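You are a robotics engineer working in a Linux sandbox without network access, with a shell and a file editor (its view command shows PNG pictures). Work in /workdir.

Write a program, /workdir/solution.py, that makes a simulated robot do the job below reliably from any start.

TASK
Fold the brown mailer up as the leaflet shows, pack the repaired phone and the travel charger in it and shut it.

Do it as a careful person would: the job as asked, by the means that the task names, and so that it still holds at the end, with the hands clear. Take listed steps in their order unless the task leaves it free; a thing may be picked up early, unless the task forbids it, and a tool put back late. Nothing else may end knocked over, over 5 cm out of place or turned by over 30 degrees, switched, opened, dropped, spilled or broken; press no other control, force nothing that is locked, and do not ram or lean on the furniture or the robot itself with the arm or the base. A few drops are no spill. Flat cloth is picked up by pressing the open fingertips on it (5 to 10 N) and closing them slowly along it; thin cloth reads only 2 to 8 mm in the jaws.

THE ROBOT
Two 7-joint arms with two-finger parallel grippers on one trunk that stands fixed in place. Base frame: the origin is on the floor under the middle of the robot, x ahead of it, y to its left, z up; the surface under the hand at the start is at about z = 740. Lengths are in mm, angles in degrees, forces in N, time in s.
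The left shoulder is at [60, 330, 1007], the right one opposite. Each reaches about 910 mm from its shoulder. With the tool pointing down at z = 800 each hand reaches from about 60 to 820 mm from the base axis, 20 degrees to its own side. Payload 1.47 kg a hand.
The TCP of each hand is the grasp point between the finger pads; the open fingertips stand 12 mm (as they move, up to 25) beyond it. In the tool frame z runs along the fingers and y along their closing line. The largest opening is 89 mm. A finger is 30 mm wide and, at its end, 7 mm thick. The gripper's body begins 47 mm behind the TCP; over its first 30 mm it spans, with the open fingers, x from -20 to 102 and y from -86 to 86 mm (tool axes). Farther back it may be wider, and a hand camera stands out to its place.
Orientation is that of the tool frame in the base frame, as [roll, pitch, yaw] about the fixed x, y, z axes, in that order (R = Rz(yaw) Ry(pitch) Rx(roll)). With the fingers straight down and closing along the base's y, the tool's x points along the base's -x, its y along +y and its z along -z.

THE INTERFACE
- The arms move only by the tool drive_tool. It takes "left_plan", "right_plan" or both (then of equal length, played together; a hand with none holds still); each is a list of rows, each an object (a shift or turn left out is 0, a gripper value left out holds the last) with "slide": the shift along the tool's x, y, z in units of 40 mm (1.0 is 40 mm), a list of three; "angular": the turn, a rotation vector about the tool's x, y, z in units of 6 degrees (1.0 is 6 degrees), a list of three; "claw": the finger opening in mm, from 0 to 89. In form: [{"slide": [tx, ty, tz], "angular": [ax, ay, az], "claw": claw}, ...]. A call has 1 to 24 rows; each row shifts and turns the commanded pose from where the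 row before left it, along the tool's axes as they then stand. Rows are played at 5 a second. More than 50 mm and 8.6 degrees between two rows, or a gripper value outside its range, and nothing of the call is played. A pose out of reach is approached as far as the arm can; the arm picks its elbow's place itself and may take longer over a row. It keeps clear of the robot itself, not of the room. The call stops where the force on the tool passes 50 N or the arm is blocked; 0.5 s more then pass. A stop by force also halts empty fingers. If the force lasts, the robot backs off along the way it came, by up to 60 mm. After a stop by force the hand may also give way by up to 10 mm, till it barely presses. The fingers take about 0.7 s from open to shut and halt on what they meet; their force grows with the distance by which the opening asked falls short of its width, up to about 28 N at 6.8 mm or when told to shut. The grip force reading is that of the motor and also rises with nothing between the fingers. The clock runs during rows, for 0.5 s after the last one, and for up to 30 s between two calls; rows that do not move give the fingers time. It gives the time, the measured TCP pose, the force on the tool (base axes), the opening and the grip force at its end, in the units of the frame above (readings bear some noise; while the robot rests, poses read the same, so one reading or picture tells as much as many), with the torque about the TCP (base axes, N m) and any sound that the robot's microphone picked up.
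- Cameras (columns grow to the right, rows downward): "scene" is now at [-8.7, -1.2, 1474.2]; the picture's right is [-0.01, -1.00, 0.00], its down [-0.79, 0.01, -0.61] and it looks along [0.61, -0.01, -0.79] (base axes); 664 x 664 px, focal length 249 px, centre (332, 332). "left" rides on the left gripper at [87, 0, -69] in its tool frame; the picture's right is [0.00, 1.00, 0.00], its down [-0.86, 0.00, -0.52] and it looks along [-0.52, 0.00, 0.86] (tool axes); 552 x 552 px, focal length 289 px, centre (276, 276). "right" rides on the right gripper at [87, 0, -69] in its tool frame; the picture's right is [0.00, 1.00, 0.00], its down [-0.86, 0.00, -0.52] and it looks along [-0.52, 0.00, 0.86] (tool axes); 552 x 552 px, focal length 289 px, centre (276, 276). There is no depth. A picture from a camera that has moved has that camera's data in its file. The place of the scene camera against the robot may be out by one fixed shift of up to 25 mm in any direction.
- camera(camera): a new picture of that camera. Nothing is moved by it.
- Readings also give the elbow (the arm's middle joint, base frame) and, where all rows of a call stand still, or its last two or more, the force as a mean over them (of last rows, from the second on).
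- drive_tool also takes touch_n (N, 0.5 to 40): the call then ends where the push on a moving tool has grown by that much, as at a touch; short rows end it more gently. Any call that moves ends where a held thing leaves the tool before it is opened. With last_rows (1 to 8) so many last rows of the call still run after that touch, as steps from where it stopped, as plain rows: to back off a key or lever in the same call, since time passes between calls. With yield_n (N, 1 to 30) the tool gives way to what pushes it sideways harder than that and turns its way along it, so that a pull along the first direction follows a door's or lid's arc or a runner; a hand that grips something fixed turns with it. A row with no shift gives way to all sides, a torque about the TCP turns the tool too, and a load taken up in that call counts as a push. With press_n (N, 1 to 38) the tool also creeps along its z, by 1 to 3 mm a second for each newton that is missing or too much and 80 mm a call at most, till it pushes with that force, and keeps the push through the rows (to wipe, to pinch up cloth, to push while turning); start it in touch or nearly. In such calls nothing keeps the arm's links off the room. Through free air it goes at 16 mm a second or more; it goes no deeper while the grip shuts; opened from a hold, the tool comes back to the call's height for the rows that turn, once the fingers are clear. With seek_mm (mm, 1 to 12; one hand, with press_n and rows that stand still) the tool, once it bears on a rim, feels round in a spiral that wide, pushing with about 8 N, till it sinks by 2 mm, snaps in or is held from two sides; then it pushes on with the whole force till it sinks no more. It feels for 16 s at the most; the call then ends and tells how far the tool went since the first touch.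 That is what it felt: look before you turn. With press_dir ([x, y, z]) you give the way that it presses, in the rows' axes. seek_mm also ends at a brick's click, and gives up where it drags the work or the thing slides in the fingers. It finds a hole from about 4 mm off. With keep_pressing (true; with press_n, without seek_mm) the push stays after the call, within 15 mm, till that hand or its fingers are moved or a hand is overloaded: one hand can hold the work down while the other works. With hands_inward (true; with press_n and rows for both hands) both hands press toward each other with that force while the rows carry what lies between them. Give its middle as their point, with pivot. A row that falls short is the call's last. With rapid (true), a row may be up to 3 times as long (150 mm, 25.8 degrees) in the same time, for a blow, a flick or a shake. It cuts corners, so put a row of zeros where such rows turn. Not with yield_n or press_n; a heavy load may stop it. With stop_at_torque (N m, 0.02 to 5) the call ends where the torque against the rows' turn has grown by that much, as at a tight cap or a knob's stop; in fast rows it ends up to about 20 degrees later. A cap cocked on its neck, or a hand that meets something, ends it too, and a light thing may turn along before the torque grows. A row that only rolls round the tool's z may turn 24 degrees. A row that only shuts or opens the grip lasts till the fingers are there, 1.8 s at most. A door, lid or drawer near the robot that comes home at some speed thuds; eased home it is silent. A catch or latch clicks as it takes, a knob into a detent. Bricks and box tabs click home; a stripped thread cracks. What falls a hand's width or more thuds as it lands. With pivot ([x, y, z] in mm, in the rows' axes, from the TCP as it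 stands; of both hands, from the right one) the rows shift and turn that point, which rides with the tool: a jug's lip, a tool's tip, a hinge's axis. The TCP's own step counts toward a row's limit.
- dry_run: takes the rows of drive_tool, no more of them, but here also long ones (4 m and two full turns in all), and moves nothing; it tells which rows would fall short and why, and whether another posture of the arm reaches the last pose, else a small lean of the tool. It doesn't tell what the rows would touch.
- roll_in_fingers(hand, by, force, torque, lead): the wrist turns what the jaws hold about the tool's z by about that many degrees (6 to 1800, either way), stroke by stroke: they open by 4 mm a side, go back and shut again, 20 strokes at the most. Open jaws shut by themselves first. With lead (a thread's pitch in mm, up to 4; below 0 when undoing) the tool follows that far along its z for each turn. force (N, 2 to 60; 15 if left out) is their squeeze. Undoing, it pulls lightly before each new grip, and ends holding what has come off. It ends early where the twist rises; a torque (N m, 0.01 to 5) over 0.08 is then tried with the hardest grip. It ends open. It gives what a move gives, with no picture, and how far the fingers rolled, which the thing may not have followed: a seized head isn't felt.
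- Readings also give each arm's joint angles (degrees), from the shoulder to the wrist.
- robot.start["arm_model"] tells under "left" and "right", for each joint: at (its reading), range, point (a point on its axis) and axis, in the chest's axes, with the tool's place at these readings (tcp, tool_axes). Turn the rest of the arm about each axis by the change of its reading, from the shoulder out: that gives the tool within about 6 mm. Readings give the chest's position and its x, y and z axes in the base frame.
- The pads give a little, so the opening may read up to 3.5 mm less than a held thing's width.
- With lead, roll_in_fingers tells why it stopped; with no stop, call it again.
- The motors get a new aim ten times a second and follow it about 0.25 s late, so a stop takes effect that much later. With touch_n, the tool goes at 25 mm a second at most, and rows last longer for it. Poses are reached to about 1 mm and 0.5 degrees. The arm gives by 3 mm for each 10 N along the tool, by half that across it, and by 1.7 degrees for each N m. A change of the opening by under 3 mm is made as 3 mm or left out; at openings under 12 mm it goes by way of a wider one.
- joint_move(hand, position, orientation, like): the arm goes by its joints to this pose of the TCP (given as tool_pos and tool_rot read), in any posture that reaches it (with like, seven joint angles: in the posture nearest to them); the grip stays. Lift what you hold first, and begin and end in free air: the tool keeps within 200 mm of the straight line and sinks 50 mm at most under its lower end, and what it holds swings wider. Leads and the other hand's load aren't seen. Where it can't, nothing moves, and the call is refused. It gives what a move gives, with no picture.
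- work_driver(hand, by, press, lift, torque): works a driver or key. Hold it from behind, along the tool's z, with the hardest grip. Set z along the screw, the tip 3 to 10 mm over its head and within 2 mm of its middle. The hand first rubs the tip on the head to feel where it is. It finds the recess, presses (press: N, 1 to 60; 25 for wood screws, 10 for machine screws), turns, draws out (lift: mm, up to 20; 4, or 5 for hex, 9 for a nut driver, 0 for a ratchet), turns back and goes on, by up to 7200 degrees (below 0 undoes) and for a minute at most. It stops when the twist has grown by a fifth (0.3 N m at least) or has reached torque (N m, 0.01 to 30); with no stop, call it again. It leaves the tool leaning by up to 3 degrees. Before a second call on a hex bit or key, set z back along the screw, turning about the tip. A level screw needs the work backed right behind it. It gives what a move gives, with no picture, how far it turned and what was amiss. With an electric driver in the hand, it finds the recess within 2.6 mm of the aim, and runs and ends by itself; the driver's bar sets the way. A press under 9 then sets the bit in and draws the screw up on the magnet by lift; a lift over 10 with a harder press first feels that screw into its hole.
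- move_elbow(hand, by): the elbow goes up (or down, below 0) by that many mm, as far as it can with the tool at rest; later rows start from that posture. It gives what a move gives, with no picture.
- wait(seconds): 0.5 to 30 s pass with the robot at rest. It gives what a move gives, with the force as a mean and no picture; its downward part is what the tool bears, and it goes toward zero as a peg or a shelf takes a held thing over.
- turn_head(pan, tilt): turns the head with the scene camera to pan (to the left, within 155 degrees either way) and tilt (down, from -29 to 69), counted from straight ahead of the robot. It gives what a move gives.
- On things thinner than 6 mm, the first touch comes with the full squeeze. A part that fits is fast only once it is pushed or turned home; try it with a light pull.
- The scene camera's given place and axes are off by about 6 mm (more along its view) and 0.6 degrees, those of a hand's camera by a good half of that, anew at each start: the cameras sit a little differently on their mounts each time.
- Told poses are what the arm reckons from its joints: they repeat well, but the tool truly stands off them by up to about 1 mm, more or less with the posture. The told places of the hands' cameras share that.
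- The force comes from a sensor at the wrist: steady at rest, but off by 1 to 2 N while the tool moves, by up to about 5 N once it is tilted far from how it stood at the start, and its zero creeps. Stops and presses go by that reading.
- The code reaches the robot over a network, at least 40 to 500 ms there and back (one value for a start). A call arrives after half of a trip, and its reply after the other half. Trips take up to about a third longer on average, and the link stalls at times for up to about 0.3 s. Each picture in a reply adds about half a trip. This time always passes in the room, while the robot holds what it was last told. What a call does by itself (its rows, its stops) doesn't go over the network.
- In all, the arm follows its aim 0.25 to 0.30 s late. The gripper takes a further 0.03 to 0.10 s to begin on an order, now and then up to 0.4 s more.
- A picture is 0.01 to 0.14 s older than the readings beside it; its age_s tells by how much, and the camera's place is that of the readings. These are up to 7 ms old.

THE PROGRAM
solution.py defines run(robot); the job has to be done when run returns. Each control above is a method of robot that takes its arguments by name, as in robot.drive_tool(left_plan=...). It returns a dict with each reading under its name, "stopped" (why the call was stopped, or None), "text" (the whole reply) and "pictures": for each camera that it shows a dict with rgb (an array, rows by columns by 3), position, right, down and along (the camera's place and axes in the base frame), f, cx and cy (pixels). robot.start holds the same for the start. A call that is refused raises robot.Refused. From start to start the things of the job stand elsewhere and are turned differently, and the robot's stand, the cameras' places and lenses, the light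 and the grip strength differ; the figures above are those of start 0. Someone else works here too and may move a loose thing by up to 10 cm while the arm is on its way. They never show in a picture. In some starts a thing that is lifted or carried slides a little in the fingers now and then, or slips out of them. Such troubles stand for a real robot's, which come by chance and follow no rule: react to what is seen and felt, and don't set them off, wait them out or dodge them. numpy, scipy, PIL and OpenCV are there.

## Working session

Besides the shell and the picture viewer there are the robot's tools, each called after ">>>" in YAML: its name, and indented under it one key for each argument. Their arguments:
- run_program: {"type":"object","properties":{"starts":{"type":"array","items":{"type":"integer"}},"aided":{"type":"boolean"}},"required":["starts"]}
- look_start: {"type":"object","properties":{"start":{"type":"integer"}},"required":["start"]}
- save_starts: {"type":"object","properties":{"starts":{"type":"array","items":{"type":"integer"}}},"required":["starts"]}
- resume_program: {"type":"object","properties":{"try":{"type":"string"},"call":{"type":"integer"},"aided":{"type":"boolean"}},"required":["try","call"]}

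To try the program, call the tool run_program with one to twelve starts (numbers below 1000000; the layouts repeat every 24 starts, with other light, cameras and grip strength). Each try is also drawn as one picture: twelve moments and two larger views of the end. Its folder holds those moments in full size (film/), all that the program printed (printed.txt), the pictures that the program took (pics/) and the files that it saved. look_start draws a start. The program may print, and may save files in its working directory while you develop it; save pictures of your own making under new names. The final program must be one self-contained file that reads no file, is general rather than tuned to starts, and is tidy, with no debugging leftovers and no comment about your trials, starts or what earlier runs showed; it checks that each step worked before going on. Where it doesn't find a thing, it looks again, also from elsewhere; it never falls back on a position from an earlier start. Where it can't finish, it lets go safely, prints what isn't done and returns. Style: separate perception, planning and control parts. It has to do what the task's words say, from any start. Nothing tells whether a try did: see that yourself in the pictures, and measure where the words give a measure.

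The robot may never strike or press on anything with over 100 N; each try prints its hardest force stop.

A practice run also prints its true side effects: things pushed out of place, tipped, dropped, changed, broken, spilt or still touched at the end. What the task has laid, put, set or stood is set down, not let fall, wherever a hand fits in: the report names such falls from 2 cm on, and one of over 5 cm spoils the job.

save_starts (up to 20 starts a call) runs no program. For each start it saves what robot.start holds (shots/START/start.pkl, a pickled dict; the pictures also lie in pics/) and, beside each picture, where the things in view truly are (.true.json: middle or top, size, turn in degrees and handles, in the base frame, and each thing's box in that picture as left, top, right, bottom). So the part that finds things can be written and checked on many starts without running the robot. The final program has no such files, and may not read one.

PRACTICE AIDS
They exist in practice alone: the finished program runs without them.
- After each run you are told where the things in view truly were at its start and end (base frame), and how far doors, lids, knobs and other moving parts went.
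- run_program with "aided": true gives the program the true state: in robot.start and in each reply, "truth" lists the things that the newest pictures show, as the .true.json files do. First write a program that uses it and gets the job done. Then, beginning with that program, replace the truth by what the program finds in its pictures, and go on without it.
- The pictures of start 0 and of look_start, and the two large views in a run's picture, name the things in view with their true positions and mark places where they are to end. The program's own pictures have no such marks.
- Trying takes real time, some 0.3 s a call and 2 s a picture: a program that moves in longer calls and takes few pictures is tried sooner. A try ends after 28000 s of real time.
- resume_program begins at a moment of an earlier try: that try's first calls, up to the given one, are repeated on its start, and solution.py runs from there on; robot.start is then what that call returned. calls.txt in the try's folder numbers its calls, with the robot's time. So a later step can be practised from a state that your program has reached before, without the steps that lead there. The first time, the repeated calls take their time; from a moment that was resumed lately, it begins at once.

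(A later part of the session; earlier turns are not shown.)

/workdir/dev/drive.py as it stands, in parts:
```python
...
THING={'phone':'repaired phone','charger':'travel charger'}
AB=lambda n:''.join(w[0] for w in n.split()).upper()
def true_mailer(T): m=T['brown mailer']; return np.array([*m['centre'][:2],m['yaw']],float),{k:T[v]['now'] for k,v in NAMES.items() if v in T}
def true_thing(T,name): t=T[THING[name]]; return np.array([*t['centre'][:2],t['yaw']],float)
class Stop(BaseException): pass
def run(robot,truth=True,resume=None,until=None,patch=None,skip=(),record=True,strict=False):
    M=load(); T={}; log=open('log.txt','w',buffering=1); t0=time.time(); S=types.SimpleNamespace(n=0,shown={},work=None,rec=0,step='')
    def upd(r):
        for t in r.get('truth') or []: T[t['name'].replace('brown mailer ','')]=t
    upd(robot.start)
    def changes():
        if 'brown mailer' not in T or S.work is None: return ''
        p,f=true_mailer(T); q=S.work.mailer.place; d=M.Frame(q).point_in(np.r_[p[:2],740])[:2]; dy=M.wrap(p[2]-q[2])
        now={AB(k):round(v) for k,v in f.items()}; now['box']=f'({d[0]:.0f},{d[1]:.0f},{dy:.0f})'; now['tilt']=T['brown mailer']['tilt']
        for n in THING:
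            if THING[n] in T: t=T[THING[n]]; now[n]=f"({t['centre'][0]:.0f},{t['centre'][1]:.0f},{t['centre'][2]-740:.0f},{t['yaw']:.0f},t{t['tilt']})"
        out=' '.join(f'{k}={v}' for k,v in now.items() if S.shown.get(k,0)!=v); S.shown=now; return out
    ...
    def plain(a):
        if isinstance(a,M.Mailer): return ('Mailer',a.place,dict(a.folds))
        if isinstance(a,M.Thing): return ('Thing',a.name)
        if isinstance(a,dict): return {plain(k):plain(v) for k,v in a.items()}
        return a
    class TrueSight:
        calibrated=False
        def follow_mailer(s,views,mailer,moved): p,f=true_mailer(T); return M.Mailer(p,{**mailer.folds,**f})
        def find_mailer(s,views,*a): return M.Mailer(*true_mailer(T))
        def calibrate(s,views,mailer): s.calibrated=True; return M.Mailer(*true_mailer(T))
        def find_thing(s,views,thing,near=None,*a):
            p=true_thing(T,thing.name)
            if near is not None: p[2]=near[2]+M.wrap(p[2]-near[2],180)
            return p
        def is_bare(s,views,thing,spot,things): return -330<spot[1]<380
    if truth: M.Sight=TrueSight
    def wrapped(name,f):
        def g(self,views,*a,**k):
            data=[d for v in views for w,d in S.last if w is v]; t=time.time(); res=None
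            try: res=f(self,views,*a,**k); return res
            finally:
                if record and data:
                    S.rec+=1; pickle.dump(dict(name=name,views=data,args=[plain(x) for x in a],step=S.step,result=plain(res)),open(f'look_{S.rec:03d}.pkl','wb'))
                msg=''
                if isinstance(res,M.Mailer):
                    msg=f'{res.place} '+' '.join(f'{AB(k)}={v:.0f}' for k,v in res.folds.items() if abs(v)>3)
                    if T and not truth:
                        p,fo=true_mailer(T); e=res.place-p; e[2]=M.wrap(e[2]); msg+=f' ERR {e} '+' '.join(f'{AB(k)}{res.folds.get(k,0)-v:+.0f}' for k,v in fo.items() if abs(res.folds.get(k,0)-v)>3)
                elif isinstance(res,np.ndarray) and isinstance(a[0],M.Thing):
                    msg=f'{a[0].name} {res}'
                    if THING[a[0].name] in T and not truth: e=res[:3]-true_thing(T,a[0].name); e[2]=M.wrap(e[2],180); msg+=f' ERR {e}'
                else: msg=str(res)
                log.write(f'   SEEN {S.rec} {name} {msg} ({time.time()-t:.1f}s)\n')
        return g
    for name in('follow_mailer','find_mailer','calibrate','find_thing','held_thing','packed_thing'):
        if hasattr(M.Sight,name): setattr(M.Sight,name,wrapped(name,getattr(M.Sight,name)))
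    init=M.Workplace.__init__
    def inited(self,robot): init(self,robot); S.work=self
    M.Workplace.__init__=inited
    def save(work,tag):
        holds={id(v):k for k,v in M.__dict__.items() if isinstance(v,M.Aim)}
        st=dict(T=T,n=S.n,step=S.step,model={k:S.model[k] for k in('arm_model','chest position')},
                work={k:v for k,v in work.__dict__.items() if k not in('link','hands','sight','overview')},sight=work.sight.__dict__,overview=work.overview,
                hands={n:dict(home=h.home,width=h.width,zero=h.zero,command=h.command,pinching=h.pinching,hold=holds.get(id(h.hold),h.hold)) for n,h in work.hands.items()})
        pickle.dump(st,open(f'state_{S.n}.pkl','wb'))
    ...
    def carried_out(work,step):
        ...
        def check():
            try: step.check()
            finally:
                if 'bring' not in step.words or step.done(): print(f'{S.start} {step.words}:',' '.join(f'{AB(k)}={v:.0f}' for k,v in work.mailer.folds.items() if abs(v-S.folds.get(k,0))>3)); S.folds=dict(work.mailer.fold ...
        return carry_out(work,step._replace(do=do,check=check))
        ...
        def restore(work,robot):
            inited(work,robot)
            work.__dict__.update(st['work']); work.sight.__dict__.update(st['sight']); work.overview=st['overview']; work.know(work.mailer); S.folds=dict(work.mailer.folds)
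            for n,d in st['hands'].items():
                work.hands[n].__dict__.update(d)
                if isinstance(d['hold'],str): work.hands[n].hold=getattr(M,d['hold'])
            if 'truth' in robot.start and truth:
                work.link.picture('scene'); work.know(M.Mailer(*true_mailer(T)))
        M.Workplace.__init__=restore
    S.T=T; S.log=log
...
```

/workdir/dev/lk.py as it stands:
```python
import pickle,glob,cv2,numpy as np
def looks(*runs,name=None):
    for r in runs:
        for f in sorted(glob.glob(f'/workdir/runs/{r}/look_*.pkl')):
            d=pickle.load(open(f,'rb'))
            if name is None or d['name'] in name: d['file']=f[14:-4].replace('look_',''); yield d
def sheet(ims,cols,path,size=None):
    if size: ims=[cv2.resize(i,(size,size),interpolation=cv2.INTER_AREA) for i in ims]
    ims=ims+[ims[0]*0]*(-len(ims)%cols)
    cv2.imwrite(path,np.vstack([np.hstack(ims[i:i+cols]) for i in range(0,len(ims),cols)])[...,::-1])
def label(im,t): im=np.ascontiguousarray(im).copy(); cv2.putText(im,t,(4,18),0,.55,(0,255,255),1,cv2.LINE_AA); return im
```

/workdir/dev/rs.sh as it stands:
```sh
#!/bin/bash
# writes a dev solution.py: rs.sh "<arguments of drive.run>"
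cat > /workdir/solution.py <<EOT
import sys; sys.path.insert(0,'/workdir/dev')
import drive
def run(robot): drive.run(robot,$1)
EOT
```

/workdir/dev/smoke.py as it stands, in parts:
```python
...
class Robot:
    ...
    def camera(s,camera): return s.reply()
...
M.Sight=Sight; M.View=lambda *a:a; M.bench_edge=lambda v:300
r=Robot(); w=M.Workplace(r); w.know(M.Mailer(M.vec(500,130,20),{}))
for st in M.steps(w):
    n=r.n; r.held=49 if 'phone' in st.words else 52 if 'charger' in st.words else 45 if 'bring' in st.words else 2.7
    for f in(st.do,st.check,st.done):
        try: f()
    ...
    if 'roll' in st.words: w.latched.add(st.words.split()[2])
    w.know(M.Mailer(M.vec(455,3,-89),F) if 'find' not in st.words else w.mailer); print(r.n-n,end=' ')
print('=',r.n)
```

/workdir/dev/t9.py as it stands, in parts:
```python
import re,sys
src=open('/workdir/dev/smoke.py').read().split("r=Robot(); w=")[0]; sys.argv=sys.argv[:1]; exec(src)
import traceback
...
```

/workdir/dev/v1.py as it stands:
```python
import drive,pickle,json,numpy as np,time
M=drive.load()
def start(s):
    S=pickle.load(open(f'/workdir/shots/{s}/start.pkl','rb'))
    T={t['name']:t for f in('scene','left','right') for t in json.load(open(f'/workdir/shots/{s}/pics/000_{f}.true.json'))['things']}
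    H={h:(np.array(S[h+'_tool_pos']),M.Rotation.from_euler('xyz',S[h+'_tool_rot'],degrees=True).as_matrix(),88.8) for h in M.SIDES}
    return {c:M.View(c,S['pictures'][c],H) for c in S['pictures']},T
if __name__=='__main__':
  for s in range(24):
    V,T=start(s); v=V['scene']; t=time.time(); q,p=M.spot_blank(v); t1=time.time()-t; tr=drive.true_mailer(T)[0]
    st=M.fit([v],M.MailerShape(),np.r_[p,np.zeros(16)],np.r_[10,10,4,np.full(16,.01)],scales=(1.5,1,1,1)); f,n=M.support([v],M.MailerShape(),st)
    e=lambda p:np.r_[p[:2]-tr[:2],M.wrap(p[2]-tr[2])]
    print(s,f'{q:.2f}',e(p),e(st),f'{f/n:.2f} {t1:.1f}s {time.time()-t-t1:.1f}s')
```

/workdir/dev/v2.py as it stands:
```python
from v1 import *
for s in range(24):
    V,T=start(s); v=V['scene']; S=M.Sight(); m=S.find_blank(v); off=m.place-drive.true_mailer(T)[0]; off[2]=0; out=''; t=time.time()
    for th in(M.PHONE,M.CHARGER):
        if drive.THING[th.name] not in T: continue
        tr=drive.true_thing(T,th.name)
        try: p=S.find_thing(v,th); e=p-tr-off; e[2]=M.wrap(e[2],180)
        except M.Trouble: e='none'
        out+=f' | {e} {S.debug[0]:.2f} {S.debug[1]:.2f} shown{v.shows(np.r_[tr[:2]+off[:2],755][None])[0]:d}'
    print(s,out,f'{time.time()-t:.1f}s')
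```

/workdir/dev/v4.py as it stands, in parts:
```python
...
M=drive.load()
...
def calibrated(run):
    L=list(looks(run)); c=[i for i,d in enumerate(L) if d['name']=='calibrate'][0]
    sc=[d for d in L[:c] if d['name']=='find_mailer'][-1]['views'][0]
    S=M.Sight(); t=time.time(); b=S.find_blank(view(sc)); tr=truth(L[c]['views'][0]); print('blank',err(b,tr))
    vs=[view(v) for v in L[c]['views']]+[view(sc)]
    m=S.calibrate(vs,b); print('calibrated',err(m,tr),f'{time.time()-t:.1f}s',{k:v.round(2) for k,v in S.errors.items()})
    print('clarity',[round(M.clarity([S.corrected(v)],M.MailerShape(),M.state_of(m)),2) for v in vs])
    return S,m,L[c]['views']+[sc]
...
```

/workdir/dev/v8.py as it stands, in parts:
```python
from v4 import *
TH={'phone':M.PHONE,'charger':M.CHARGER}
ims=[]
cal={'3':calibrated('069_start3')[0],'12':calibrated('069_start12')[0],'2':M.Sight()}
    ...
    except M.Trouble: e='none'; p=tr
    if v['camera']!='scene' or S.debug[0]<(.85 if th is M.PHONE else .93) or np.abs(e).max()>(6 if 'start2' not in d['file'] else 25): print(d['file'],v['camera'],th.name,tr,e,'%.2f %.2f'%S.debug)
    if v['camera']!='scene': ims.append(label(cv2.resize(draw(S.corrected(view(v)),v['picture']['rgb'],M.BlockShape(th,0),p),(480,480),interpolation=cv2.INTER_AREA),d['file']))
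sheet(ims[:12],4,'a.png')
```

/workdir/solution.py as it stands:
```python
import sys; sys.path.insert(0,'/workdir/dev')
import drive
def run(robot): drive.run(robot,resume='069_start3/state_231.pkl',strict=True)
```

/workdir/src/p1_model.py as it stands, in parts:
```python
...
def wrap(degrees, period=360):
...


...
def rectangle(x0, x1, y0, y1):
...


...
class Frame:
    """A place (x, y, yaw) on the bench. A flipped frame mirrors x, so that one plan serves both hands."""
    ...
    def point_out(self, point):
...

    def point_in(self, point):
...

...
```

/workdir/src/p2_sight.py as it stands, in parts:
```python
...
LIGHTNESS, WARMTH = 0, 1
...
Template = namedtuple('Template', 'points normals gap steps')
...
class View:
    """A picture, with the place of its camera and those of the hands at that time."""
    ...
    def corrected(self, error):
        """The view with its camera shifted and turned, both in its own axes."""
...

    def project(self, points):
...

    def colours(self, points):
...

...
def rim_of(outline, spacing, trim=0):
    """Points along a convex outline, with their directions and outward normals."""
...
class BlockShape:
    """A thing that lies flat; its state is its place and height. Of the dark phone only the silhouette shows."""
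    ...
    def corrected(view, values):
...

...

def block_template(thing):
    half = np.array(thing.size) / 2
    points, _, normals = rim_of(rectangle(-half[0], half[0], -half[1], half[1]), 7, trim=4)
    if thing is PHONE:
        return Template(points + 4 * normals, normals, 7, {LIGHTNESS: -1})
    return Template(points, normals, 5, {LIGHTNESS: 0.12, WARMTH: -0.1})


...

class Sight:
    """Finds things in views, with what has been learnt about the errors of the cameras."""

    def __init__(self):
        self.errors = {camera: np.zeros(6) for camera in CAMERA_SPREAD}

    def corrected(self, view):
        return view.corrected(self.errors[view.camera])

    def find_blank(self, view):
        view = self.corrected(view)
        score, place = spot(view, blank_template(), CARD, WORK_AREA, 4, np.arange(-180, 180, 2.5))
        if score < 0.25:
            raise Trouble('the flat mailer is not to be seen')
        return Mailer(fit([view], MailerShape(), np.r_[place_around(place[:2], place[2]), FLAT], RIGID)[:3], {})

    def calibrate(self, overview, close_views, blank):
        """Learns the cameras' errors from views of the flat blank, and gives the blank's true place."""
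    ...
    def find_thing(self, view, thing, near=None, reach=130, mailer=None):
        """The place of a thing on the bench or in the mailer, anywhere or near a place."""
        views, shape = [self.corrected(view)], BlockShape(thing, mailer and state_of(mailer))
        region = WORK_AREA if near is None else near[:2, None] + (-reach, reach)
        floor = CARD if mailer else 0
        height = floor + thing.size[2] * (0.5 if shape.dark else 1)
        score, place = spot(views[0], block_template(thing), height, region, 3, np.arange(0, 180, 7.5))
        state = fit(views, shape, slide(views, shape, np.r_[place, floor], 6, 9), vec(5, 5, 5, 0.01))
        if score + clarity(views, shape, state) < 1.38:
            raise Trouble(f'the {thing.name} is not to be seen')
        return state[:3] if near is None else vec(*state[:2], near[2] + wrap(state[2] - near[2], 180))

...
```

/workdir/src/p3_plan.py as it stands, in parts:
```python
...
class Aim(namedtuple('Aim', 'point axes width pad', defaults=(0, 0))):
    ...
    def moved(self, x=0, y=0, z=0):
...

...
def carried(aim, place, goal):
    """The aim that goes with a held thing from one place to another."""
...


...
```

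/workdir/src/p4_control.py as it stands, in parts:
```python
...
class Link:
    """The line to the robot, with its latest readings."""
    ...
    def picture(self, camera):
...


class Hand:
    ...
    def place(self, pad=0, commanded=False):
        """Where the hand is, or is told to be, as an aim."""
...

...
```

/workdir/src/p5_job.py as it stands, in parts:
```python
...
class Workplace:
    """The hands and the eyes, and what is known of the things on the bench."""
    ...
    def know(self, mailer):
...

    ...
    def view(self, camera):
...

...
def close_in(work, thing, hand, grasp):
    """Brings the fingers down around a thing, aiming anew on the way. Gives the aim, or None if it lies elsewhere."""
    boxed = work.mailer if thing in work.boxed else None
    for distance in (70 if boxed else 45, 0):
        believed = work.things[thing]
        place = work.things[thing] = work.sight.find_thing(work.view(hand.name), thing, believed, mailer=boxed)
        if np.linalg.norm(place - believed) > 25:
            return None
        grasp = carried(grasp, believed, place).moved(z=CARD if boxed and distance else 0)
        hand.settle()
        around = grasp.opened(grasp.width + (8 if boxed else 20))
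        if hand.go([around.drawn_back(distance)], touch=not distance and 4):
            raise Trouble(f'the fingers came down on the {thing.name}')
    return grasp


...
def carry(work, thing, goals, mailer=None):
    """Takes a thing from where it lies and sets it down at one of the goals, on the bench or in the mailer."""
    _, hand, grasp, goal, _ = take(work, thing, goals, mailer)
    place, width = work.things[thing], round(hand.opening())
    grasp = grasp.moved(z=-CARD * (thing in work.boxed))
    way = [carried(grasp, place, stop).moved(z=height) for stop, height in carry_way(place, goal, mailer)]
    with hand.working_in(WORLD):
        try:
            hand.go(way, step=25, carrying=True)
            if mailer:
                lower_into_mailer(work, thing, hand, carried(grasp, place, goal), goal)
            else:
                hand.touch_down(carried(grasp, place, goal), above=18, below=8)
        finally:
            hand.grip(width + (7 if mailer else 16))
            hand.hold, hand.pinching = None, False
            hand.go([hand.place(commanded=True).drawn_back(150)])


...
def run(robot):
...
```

```bash
cd /workdir/dev; python - <<'E'
p='/workdir/src/p5_job.py'; s=open(p).read()
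s=s.replace("carried(grasp, believed, place).moved(z=CARD if boxed and distance else 0)","carried(grasp, believed, place)")
s=s.replace("    grasp = grasp.moved(z=-CARD * (thing in work.boxed))\n","")
open(p,'w').write(s)
p='drive.py'; s=open(p).read()
a=s.index('    class TrueSight'); b=s.index('    init=M.Workplace.__init__')
s=s[:a]+'''    def wrapped(name,f):
        def g(self,view,*a,**k):
            views=[view]+(a[0] if name=='calibrate' else []); args=a[1:] if name=='calibrate' else a
            data=[d for v in views for w,d in S.last if w is v]; t=time.time(); res=None; S.cl=S.sc=np.nan
            try: res=f(self,view,*a,**k); return res
            finally:
                if record and data:
                    S.rec+=1; pickle.dump(dict(name=name,views=data,args=[plain(x) for x in args],kw=plain(k),step=S.step,result=plain(res),errors=self.errors),open(f'look_{S.rec:03d}.pkl','wb'))
                msg=''; TT=data[-1]['truth'] if data else T
                if isinstance(res,M.Mailer):
                    msg=f'{res.place} '+' '.join(f'{AB(k)}={res.folds[k]:.0f}' for k in (a[1] if name=='follow_mailer' else ()))
                    if 'brown mailer' in TT:
                        p,fo=true_mailer(TT); e=np.r_[M.Frame(p).point_in(np.r_[res.place[:2],740])[:2],M.wrap(res.place[2]-p[2])]
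                        msg+=f' ERR {e} '+' '.join(f'{AB(k)}{res.folds.get(k,0)-v:+.0f}' for k,v in fo.items() if abs(res.folds.get(k,0)-v)>4)
                elif isinstance(res,np.ndarray) and a and isinstance(a[0],M.Thing):
                    msg=f'{a[0].name} {res}'
                    if THING[a[0].name] in TT: e=res[:3]-true_thing(TT,a[0].name); e[2]=M.wrap(e[2],180); msg+=f' ERR {e}'
                else: msg=(a[0].name+' ' if a and isinstance(a[0],M.Thing) else '')+str(res)
                log.write(f'   SEEN {S.rec} {name} {view.camera[0]} {msg} sc{S.sc:.2f} cl{S.cl:.2f} ({time.time()-t:.1f}s)\\n')
        return g
    cl,sp=M.clarity,M.spot
    def clarity(*a): S.cl=cl(*a); return S.cl
    def spot(*a): r=sp(*a); S.sc=r[0]; return r
    M.clarity,M.spot=clarity,spot
    for name in('follow_mailer','find_blank','calibrate','find_thing','held_thing','bench_edge'):
        setattr(M.Sight,name,wrapped(name,getattr(M.Sight,name)))
'''+s[b:]
s=s.replace("def run(robot,truth=True,","def run(robot,")
s=s.replace("if 'brown mailer' not in T or S.work is None: return ''","if 'brown mailer' not in T or S.work is None or S.work.mailer is None: return ''")
s=s.replace("[-7:]+","[-11:]+")
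s=s.replace("k not in('link','hands','sight','overview')},sight=work.sight.__dict__,overview=work.overview,","k not in('link','hands','sight','overview','close_view')},sight=work.sight.__dict__,overview=work.overview,")
s=s.replace("            try: step.check()\n","            try: step.check and step.check()\n")
s=s.replace("if 'bring' not in step.words or step.done(): print(","if work.mailer and ('bring' not in step.words or step.done()): print(")
s=s.replace("""            if 'truth' in robot.start and truth:
                work.link.picture('scene'); work.know(M.Mailer(*true_mailer(T)))
""","")
open(p,'w').write(s)
E
cat > v10.py <<'E'
from v4 import *
TH={'phone':M.PHONE,'charger':M.CHARGER}
cal={'3':calibrated2('069_start3'),'12':calibrated2('069_start12')} if 0 else None
rec={}
cl,sp=M.clarity,M.spot
def clarity(*a): rec['cl']=cl(*a); return rec['cl']
def spot(*a): r=sp(*a); rec['sc']=r[0]; rec['p']=r[1]; return r
M.clarity,M.spot=clarity,spot
S=M.Sight(); out={}
seen=set()
import v1
def cases():
    for d in looks('069_start3','070_start3','069_start12','061_start2'):
        v=d['views'][0]
        if (d['file'][:10],v['call']) in seen: continue
        seen.add((d['file'][:10],v['call'])); yield d['file'],v
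for f,v in cases():
    for th in TH.values():
        if drive.THING[th.name] not in v['truth']: continue
        tr=drive.true_thing(v['truth'],th.name); V=view(v); rgb=np.ascontiguousarray(v['picture']['rgb']).copy()
        h=np.array(th.size)/2+(14 if v['camera']!='scene' else 30); P=M.Frame(tr).point_out(np.array([(x*h[0],y*h[1],z) for x in(1,-1) for y in(1,-1) for z in(0,22)]))
        mask=np.zeros(rgb.shape[:2],np.uint8); px=V.project(P)
        if np.abs(px).max()<3000: cv2.fillConvexPoly(mask,cv2.convexHull(px.astype(np.int32)),255)
        rgb=cv2.inpaint(rgb,mask,3,cv2.INPAINT_TELEA); V=M.View(v['camera'],{**v['picture'],'rgb':rgb},v['hands'])
        try: S.find_thing(V,th)
        except M.Trouble: pass
        out.setdefault((th.name,v['camera']=='scene'),[]).append((round(rec['sc'],2),round(rec['cl'],2),f[2:],rec['p'].round()))
for k,r in out.items():
    print(k,len(r)); [print('   ',*x) for x in sorted(r,key=lambda x:-x[0])[:5]]
E
python v10.py
```

```text
('phone', True) 38
    0.65 0.68 0_start3/017 [694.  21.   0.]
    0.59 0.6 9_start12/001 [ 298. -324.   45.]
    0.59 0.6 9_start12/014 [ 298. -324.   45.]
    0.59 0.59 9_start12/017 [ 298. -324.   45.]
    0.59 0.6 9_start12/020 [ 298. -324.   45.]
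('charger', True) 38
    0.78 0.53 9_start12/020 [334. 138.  38.]
    0.76 0.61 9_start3/006 [ 592. -231.  158.]
    0.75 0.44 9_start3/001 [ 832. -204.  112.]
    0.74 0.48 9_start3/011 [ 826. -195.   15.]
    0.74 0.44 9_start3/014 [ 832. -204.  112.]
('phone', False) 46
    0.91 0.86 0_start3/025 [421. 141. 105.]
    0.83 0.76 0_start3/016 [637. 207. 120.]
    0.83 0.83 0_start3/021 [439. 144. 112.]
    0.63 0.57 0_start3/007 [418.  84. 165.]
    0.62 0.58 0_start3/004 [406.  75.   0.]
('charger', False) 46
    0.77 0.48 0_start3/016 [ 814. -186.   75.]
    0.76 0.48 0_start3/021 [ 814. -186.   75.]
    0.75 0.48 0_start3/004 [847.  72.  90.]
    0.75 0.49 0_start3/013 [ 814. -186.   75.]
    0.74 0.5 0_start3/014 [ 814. -186.   75.]
```

```bash
cd /workdir/dev; python - <<'E'
p='v4.py'; s=open(p).read()
s=s.replace("m=S.calibrate(vs,b)","m=S.calibrate(vs[-1],vs[:-1],b)"); open(p,'w').write(s)
from v4 import *
import v1
S=calibrated('069_start3')[0]
d=list(looks('069_start3',name=['find_thing']))[3]; v=d['views'][0]; V=view(v); p=S.find_thing(V,M.PHONE,d['args'][1]); print(p)
g=np.stack(np.broadcast_arrays(np.arange(-30,30.1,1)[:,None],np.arange(-60,60.1,1),16.),-1)
L=S.corrected(V).colours(M.Frame(p).point_out(g))[...,0]; i,j=np.nonzero(cv2.morphologyEx((L>4.9).astype(np.uint8)[8:-8,8:-8],cv2.MORPH_OPEN,np.ones((2,2)))); print('x',np.percentile(i-22,[0,2,98,100]),'y',np.percentile(j-52,[0,2,98,100]))
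out=[]
for s in range(24):
    Vs,T=v1.start(s)
    try: p=M.Sight().find_thing(Vs['scene'],M.PHONE)
    except M.Trouble: continue
    L=Vs['scene'].colours(M.Frame(p).point_out(g))[20:41,8:-8,0].mean(0); k=cv2.blur(L,(1,17)).argmax(); out.append(abs(int(k)-52))
print(out)
E
```

```text
blank [ 7.5  6.  -0.2] 
calibrated [ 0.5 -0.4 -0.1]  3.4s {'scene': array([-6.7,  2.8, 13.5, -0.2, -0. , -0.1]), 'left': array([ 0.8, -3.2,  0.5,  0. , -0.1,  0.2]), 'right': array([ 0. , -1.8,  0.4, -0. ,  0.1,  0. ])}
clarity [np.float64(0.7), np.float64(0.77), np.float64(0.75), np.float64(0.74), np.float64(0.69), np.float64(0.68), np.float64(0.69)]
[507.8 -77.6 -31.8]
x [-14. -14.  15.  15.] y [-44.  20.  34.  35.]
[26, 27, 28, 26, 27, 27, 26, 26, 26, 26, 26, 27, 26, 27, 27, 27, 26, 26, 27, 26, 27, 27]
```

```bash
cd /workdir/dev; python - <<'E'
p='/workdir/src/p2_sight.py'; s=open(p).read()
s=s.replace('''    if thing is PHONE:
        return Template(points + 4 * normals, normals, 7, {LIGHTNESS: -1})
    return Template(points, normals, 5, {LIGHTNESS: 0.12, WARMTH: -0.1})''','''    if thing is CHARGER:
        return Template(points, normals, 5, {LIGHTNESS: 0.12, WARMTH: -0.1})
    sticker, _, outward = rim_of(rectangle(-13, 13, 18, 35), 3, trim=2)
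    return Template(np.r_[points + 4 * normals, sticker], np.r_[normals, -outward], 7, {LIGHTNESS: -0.8})''')
s=s.replace('''def block_template(thing):
''','''def block_template(thing):
    """The charger is pale; the phone is dark, with a pale sticker on its screen."""
''')
s=s.replace("region, 3, np.arange(0, 180, 7.5))","region, 3, np.arange(0, 360, 7.5))")
s=s.replace("        if score + clarity(views, shape, state) < 1.38:","        if score < (0.7 if shape.dark else 0.85) or clarity(views, shape, state) < 0.45:")
open(p,'w').write(s)
s=open('v2.py').read()
s=s.replace("for s in range(24):","""rec={}
cl,sp=M.clarity,M.spot
def clarity(*a): rec['cl']=cl(*a); return rec['cl']
def spot(*a): r=sp(*a); rec['sc']=r[0]; return r
M.clarity,M.spot=clarity,spot
for s in range(24):""").replace("S.debug[0]","rec['sc']").replace("S.debug[1]","rec['cl']").replace("out+=f'",'out+=f"').replace("[0]:d}'",'[0]:d}"')
open('v2.py','w').write(s)
s=open('v8.py').read()
s=s.replace("ims=[]","""ims=[]; rec={}
cl,sp=M.clarity,M.spot
def clarity(*a): rec['cl']=cl(*a); return rec['cl']
def spot(*a): r=sp(*a); rec['sc']=r[0]; return r
M.clarity,M.spot=clarity,spot""",1).replace("S.debug[0]","rec['sc']").replace("%S.debug","%(rec['sc'],rec['cl'])").replace("M.BlockShape(th,0),p)","M.BlockShape(th),np.r_[p,0])").replace("if v['camera']!='scene' or rec","if th is M.PHONE and v['camera']!='scene' or th is M.PHONE and rec").replace("or np.abs(e).max()>(6 if 'start2' not in d['file'] else 25)","or isinstance(e,str)")
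open('v8.py','w').write(s)
E
python v10.py | grep -A4 phone; python v2.py | cut -d'|' -f2 | awk '{printf "%s ", $(NF-2)}'; echo; python v8.py | grep -v '^cl\|^blank\|^cal'
```

```text
0.93 0.96 0.96 0.94 0.60 0.65 0.87 0.94 0.97 0.76 0.95 0.97 0.87 0.85 0.97 0.91 0.93 0.92 0.94 0.95 0.96 0.91 0.92 0.95 
069_start3/004 right phone [509. -77. -32.] [-1.1 -0.4  0.4] 0.94 0.92
069_start3/005 right phone [509. -77. -32.] [-1.2 -0.6  0.2] 0.94 0.93
070_start3/019 right phone [ 580. -240.  -32.] [-1.3 -1.8 -0.1] 0.94 0.92
070_start3/020 right phone [ 580. -240.  -32.] [-1.8 -2.1  0.1] 0.92 0.91
069_start12/004 right phone [ 699. -265.   -5.] [ 0.8 -0.7 -0.1] 0.88 0.88
069_start12/005 right phone [ 699. -265.   -5.] [1.  0.2 0. ] 0.77 0.90
064_start12/004 right phone [ 699. -265.   -5.] [ 1.  -0.1 -0.2] 0.88 0.90
064_start12/005 right phone [ 699. -265.   -5.] [1.  0.2 0. ] 0.77 0.91
061_start2/004 right phone [ 485. -219.  -79.] [ 3.9  0.6 -0.7] 0.90 0.80
061_start2/005 right phone [ 485. -219.  -79.] [-4.4  0.9 -0.9] 0.85 0.54
061_start2/010 right charger [681. -76. -15.] none 0.83 0.63
060_start2/004 right phone [ 485. -219.  -79.] [ 4.3  0.6 -0.6] 0.90 0.81Traceback (most recent call last):
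  File "/workdir/dev/v10.py", line 27, in <module>
    out.setdefault((th.name,v['camera']=='scene'),[]).append((round(rec['sc'],2),round(rec['cl'],2),f[2:],rec['p'].round()))
                                                                                       ~~~^^^^^^
KeyError: 'cl'
```

```bash
cd /workdir/dev; sed -i "s/round(rec\['cl'\],2)/round(rec.get('cl',0),2)/" v10.py; python v10.py | grep -A4 phone
sed -i 's/if score < (0.7 if shape.dark else 0.85)/if score < (0.7 if shape.dark else 0.82)/' ../src/p2_sight.py
python - <<'E'
s=open('smoke.py').read()
a=s.index('class Sight'); b=s.index('r=Robot()')
s=s[:a]+'''class Sight:
    def __getattr__(s,n):
        if n=='find_thing': return lambda v,t,near=None,*a,**k: M.vec(*{'phone':(600,-220,30),'charger':(520,-300,10)}[t.name]) if near is None else near
        if n=='clutter': return lambda v:np.array([[400.,-420]])
        if n=='bench_edge': return lambda v:300
        if n=='held_thing': return lambda v,t,near,*a:near
        return lambda *a,**k: w.mailer
M.Sight=Sight; M.View=lambda *a:a; M.Link.picture=lambda s,c:None
'''+s[b:]
s=s.replace("for f in(st.do,st.check,st.done):","for f in filter(None,(st.do,st.check,st.done)):").replace("if 'find' not in st.words","if 'find' not in st.words and 'measure' not in st.words")
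open('smoke.py','w').write(s)
E
time python smoke.py
```

```text
('phone', True) 38
    0.47 0 9_start12/001 [ 307. -318.    0.]
    0.47 0 9_start12/006 [ 310. -321.    0.]
    0.47 0 9_start12/011 [ 310. -321.    0.]
    0.47 0 9_start12/014 [ 307. -318.    0.]
--
('phone', False) 46
    0.63 0 0_start3/025 [421. 141. 285.]
    0.62 0 9_start3/004 [ 289. -366.  270.]
    0.58 0 0_start3/016 [637. 207. 120.]
    0.58 0 0_start3/021 [424. 138. 285.]
undefined: []
3 10 0 7   trouble in loosen the back wall : the finger did not find the edge of the card
37 34   trouble in loosen the front wall : the finger did not find the edge of the card
28 12 29 30 12 42 41 25 26 19 19 26 = 400
real	0m2.025s
user	0m2.196s
sys	0m0.012s
```

```bash
cd /workdir; dev/rs.sh ""; cat solution.py
```

```text
import sys; sys.path.insert(0,'/workdir/dev')
import drive
def run(robot): drive.run(robot,)
```

>>> run_program:
  starts: [12,17]
  aided: true

```text
start 12: the program ran to its end; ended at 956 s after 422 calls; force stops 0; side effects: none; picture: runs/071_start12/film.png
truly, at the start (base frame, mm): brown mailer middle [623.0, 78.0, 741.0], turned 29.0 degrees; repaired phone middle [699.0, -265.0, 748.0], turned -5.0 degrees; brown mailer inside top [621.0, 82.0, 743.0], turned 29.0 degrees; travel charger middle [714.0, -73.0, 750.0], turned -22.0 degrees; brown mailer back wall middle [580.0, 154.0, 741.0], turned to -0.0 degrees (shut 90.0, open 0.0); brown mailer lid middle [538.0, 228.0, 741.0], turned to -0.0 degrees (shut 90.0, open 0.0); brown mailer right back ear middle [686.0, 212.0, 741.0], turned to 0.0 degrees (shut 90.0, open 0.0); brown mailer right lid wing middle [634.0, 283.0, 741.0], turned to 0.0 degrees (shut 90.0, open 0.0); brown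 mailer tuck flap middle [498.0, 300.0, 741.0], turned to -0.0 degrees (shut 90.0, open 0.0); brown mailer left lid wing middle [443.0, 175.0, 741.0], turned to 0.0 degrees (shut 90.0, open 0.0); brown mailer left back ear middle [477.0, 94.0, 741.0], turned to 0.0 degrees (shut 90.0, open 0.0); brown mailer right outer wall middle [736.0, 141.0, 741.0], turned to -0.0 degrees (shut 90.0, open 0.0); brown mailer right wall top middle [765.0, 158.0, 741.0], turned to 0.0 degrees (shut 90.0, open 0.0); brown mailer left outer wall middle [511.0, 15.0, 741.0], turned to -0.0 degrees (shut 90.0, open 0.0); brown mailer front wall middle [666.0, 3.0, 741.0], turned to 0.0 degrees (shut 90.0, open 0.0); brown mailer right inner wall middle [794.0, 174.0, 741.0], turned to 0.0 degrees (shut 90.0, open 0.0)
truly, at the end (base frame, mm): brown mailer middle [466.0, 2.0, 741.0], turned -88.0 degrees; repaired phone middle [670.0, -237.0, 748.0], turned -7.0 degrees; brown mailer inside top [470.0, 2.0, 743.0], turned -88.0 degrees; travel charger middle [565.0, -285.0, 750.0], turned -21.0 degrees; brown mailer right lid wing middle [508.0, -88.0, 859.0], turned to 79.4 degrees (shut 90.0, open 0.0); brown mailer left lid wing middle [523.0, 114.0, 858.0], turned to -0.0 degrees (shut 90.0, open 0.0); brown mailer right wall top middle [470.0, -93.0, 803.0], turned to 80.1 degrees (shut 90.0, open 0.0); brown mailer left inner wall middle [459.0, 198.0, 743.0], turned to 0.7 degrees (shut 90.0, open 0.0); brown mailer right outer wall middle [470.0, -96.0, 772.0], turned to 89.6 degrees (shut 90.0, open 0.0); brown mailer right inner wall middle [470.0, -89.0, 774.0], turned to 99.1 degrees (shut 90.0, open 0.0); brown mailer right back ear middle [502.0, -92.0, 772.0], turned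 to 89.5 degrees (shut 90.0, open 0.0); brown mailer left wall top middle [460.0, 165.0, 742.0], turned to 0.9 degrees (shut 90.0, open 0.0); brown mailer left front ear middle [430.0, 98.0, 772.0], turned to 85.3 degrees (shut 90.0, open 0.0); brown mailer left outer wall middle [462.0, 131.0, 742.0], turned to 0.5 degrees (shut 90.0, open 0.0); brown mailer left back ear middle [496.0, 101.0, 772.0], turned to 84.2 degrees (shut 90.0, open 0.0); brown mailer tuck flap middle [528.0, 4.0, 939.0], turned to 1.2 degrees (shut 90.0, open 0.0)
truly, parts that move: brown mailer back wall turns from 90 (shut) to 0 (open) degrees: -0 at the start, -0 to 102.6 on the way, 87.8 at the end; brown mailer lid turns from 90 (shut) to 0 (open) degrees: -0 at the start, -0.4 to 14.6 on the way, 0.7 at the end; brown mailer right back ear turns from 90 (shut) to 0 (open) degrees: 0 at the start, -1 to 142.6 on the way, 89.5 at the end; brown mailer right lid wing turns from 90 (shut) to 0 (open) degrees: 0 at the start, 0 to 130.9 on the way, 79.4 at the end; brown mailer tuck flap turns from 90 (shut) to 0 (open) degrees: -0 at the start, -0 to 1.5 on the way, 1.2 at the end; brown mailer left lid wing turns from 90 (shut) to 0 (open) degrees: 0 at the start, -0.9 to 0.9 on the way, -0 at the end; brown mailer left back ear turns from 90 (shut) to 0 (open) degrees: 0 at the start, -5 to 142.3 on the way, 84.2 at the end; brown mailer right outer wall turns from 90 (shut) to 0 (open) degrees: -0 at the start, -0 to 90.1 on the way, 89.6 at the end
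0 find the mailer: 
4 measure the mailer: 
20 find the phone and the charger: 
Trouble while trying to bring the mailer to the hands: the fingers missed the phone.
116 bring the mailer to the hands: 
128 loosen the back wall: 
Trouble while trying to look: the left hand was stopped: left hand out of reach, approached as far as the arm can: row 4 (row 4: the arm is stretched; short by 11.0 mm and 0.0 degrees).
Trouble while trying to loosen the back wall: the left hand was stopped: left hand out of reach, approached as far as the arm can: row 1 (row 1: the arm is stretched; short by 25.0 mm and 0.0 degrees).
Trouble while trying to let go: the left hand was stopped: left hand out of reach, approached as far as the arm can: row 1 (row 1: the arm is stretched; short by 25.0 mm and 0.0 degrees).
159 loosen the back wall: B=19
175 raise the back wall: B=79
212 loosen the front wall: F=45
245 raise the front wall: F=84
258 fold the right ears in: B=71 F=77 RBE=84 RFE=85
292 fold the left ears in: LBE=84 LFE=85
327 set the front wall upright: F=84
340 roll the right wall in: B=89 F=89 RBE=90 RFE=90 RO=90 RT=80 RI=99
Trouble while trying to roll the left wall in: the right fingers met the edge of the card.
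386 roll the left wall in: 
Trouble while trying to roll the left wall in: the right fingers met the edge of the card.
401 roll the left wall in: 
Trouble while trying to roll the left wall in: the right fingers met the edge of the card.
411 roll the left wall in: 
Not done: roll the left wall in; fold the left wing in; fold the right wing in; fold the tuck flap; pack the phone and the charger; shut the lid.
422 calls, 1185 s

start 17: the program ran to its end; ended at 426 s after 171 calls; force stops 0; side effects: none; picture: runs/071_start17/film.png
truly, at the start (base frame, mm): brown mailer middle [631.0, 375.0, 741.0], turned 51.0 degrees; repaired phone middle [668.0, -3.0, 748.0], turned -71.0 degrees; brown mailer inside top [628.0, 377.0, 743.0], turned 51.0 degrees; travel charger middle [791.0, -143.0, 750.0], turned -4.0 degrees; brown mailer left lid wing middle [428.0, 399.0, 741.0], turned to 0.0 degrees (shut 90.0, open 0.0); brown mailer left back ear middle [489.0, 336.0, 741.0], turned to 0.0 degrees (shut 90.0, open 0.0); brown mailer lid middle [497.0, 483.0, 741.0], turned to -0.0 degrees (shut 90.0, open 0.0); brown mailer back wall middle [563.0, 430.0, 741.0], turned to -0.0 degrees (shut 90.0, open 0.0); brown mailer tuck flap middle [434.0, 535.0, 741.0], turned to -0.0 degrees (shut 90.0, open 0.0); brown mailer left outer wall middle [550.0, 274.0, 741.0], turned to -0.0 degrees (shut 90.0, open 0.0); brown mailer left wall top middle [528.0, 248.0, 741.0], turned to 0.0 degrees (shut 90.0, open 0.0); brown mailer left inner wall middle [507.0, 222.0, 741.0], turned to 0.0 degrees (shut 90.0, open 0.0); brown mailer right lid wing middle [566.0, 569.0, 741.0], turned to 0.0 degrees (shut 90.0, open 0.0); brown mailer right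 back ear middle [640.0, 522.0, 741.0], turned to 0.0 degrees (shut 90.0, open 0.0); brown mailer left front ear middle [622.0, 227.0, 741.0], turned to -0.0 degrees (shut 90.0, open 0.0); brown mailer front wall middle [698.0, 320.0, 741.0], turned to 0.0 degrees (shut 90.0, open 0.0)
truly, at the end (base frame, mm): brown mailer middle [631.0, 375.0, 741.0], turned 51.0 degrees; repaired phone middle [654.0, -210.0, 748.0], turned -90.0 degrees; brown mailer inside top [628.0, 377.0, 743.0], turned 51.0 degrees; travel charger middle [791.0, -143.0, 750.0], turned -4.0 degrees; brown mailer left lid wing middle [428.0, 399.0, 741.0], turned to 0.0 degrees (shut 90.0, open 0.0); brown mailer left back ear middle [489.0, 336.0, 741.0], turned to 0.0 degrees (shut 90.0, open 0.0); brown mailer tuck flap middle [434.0, 535.0, 741.0], turned to -0.0 degrees (shut 90.0, open 0.0); brown mailer lid middle [497.0, 483.0, 741.0], turned to -0.0 degrees (shut 90.0, open 0.0); brown mailer back wall middle [563.0, 430.0, 741.0], turned to -0.0 degrees (shut 90.0, open 0.0); brown mailer left wall top middle [528.0, 248.0, 741.0], turned to 0.0 degrees (shut 90.0, open 0.0); brown mailer left outer wall middle [550.0, 274.0, 741.0], turned to -0.0 degrees (shut 90.0, open 0.0); brown mailer left inner wall middle [507.0, 222.0, 741.0], turned to 0.0 degrees (shut 90.0, open 0.0); brown mailer right lid wing middle [566.0, 569.0, 741.0], turned to 0.0 degrees (shut 90.0, open 0.0); brown mailer left front ear middle [622.0, 227.0, 741.0], turned to -0.0 degrees (shut 90.0, open 0.0); brown mailer right back ear middle [640.0, 522.0, 741.0], turned to 0.0 degrees (shut 90.0, open 0.0); brown mailer front wall middle [698.0, 320.0, 741.0], turned to 0.0 degrees (shut 90.0, open 0.0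)
truly, parts that move: brown mailer left lid wing turns from 90 (shut) to 0 (open) degrees: 0 at the start, 0 to 0 on the way, 0 at the end; brown mailer left back ear turns from 90 (shut) to 0 (open) degrees: 0 at the start, 0 to 0 on the way, 0 at the end; brown mailer lid turns from 90 (shut) to 0 (open) degrees: -0 at the start, -0 to -0 on the way, -0 at the end; brown mailer back wall turns from 90 (shut) to 0 (open) degrees: -0 at the start, -0 to -0 on the way, -0 at the end; brown mailer tuck flap turns from 90 (shut) to 0 (open) degrees: -0 at the start, -0 to -0 on the way, -0 at the end; brown mailer left outer wall turns from 90 (shut) to 0 (open) degrees: -0 at the start, -0 to -0 on the way, -0 at the end; brown mailer left wall top turns from 90 (shut) to 0 (open) degrees: 0 at the start, 0 to 0 on the way, 0 at the end; brown mailer left inner wall turns from 90 (shut) to 0 (open) degrees: 0 at the start, 0 to 0 on the way, 0 at the end
0 find the mailer: 
4 measure the mailer: 
20 find the phone and the charger: 
Trouble while trying to bring the mailer to the hands: the charger is not to be seen.
Trouble while trying to bring the mailer to the hands: the charger is not to be seen.
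Trouble while trying to bring the mailer to the hands: the charger is not to be seen.
Trouble while trying to bring the mailer to the hands: the charger is not to be seen.
Trouble while trying to bring the mailer to the hands: the charger is not to be seen.
Trouble while trying to bring the mailer to the hands: the charger is not to be seen.
Trouble while trying to bring the mailer to the hands: the charger is not to be seen.
Trouble while trying to bring the mailer to the hands: the charger is not to be seen.
Trouble while trying to bring the mailer to the hands: the charger is not to be seen.
Trouble while trying to bring the mailer to the hands: the charger is not to be seen.
Trouble while trying to bring the mailer to the hands: the charger is not to be seen.
Trouble while trying to bring the mailer to the hands: the charger is not to be seen.
Trouble while trying to bring the mailer to the hands: the charger is not to be seen.
Trouble while trying to bring the mailer to the hands: the charger is not to be seen.
Trouble while trying to bring the mailer to the hands: the charger is not to be seen.
Trouble while trying to bring the mailer to the hands: the charger is not to be seen.
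Trouble while trying to bring the mailer to the hands: the charger is not to be seen.
Not done: bring the mailer to the hands; loosen the back wall; raise the back wall; loosen the front wall; raise the front wall; fold the right ears in; fold the left ears in; set the front wall upright; roll the right wall in; roll the left wall in; fold the left wing in; fold the right wing in; fold the tuck flap; pack the phone and the charger; shut the lid.
170 calls, 357 s
```

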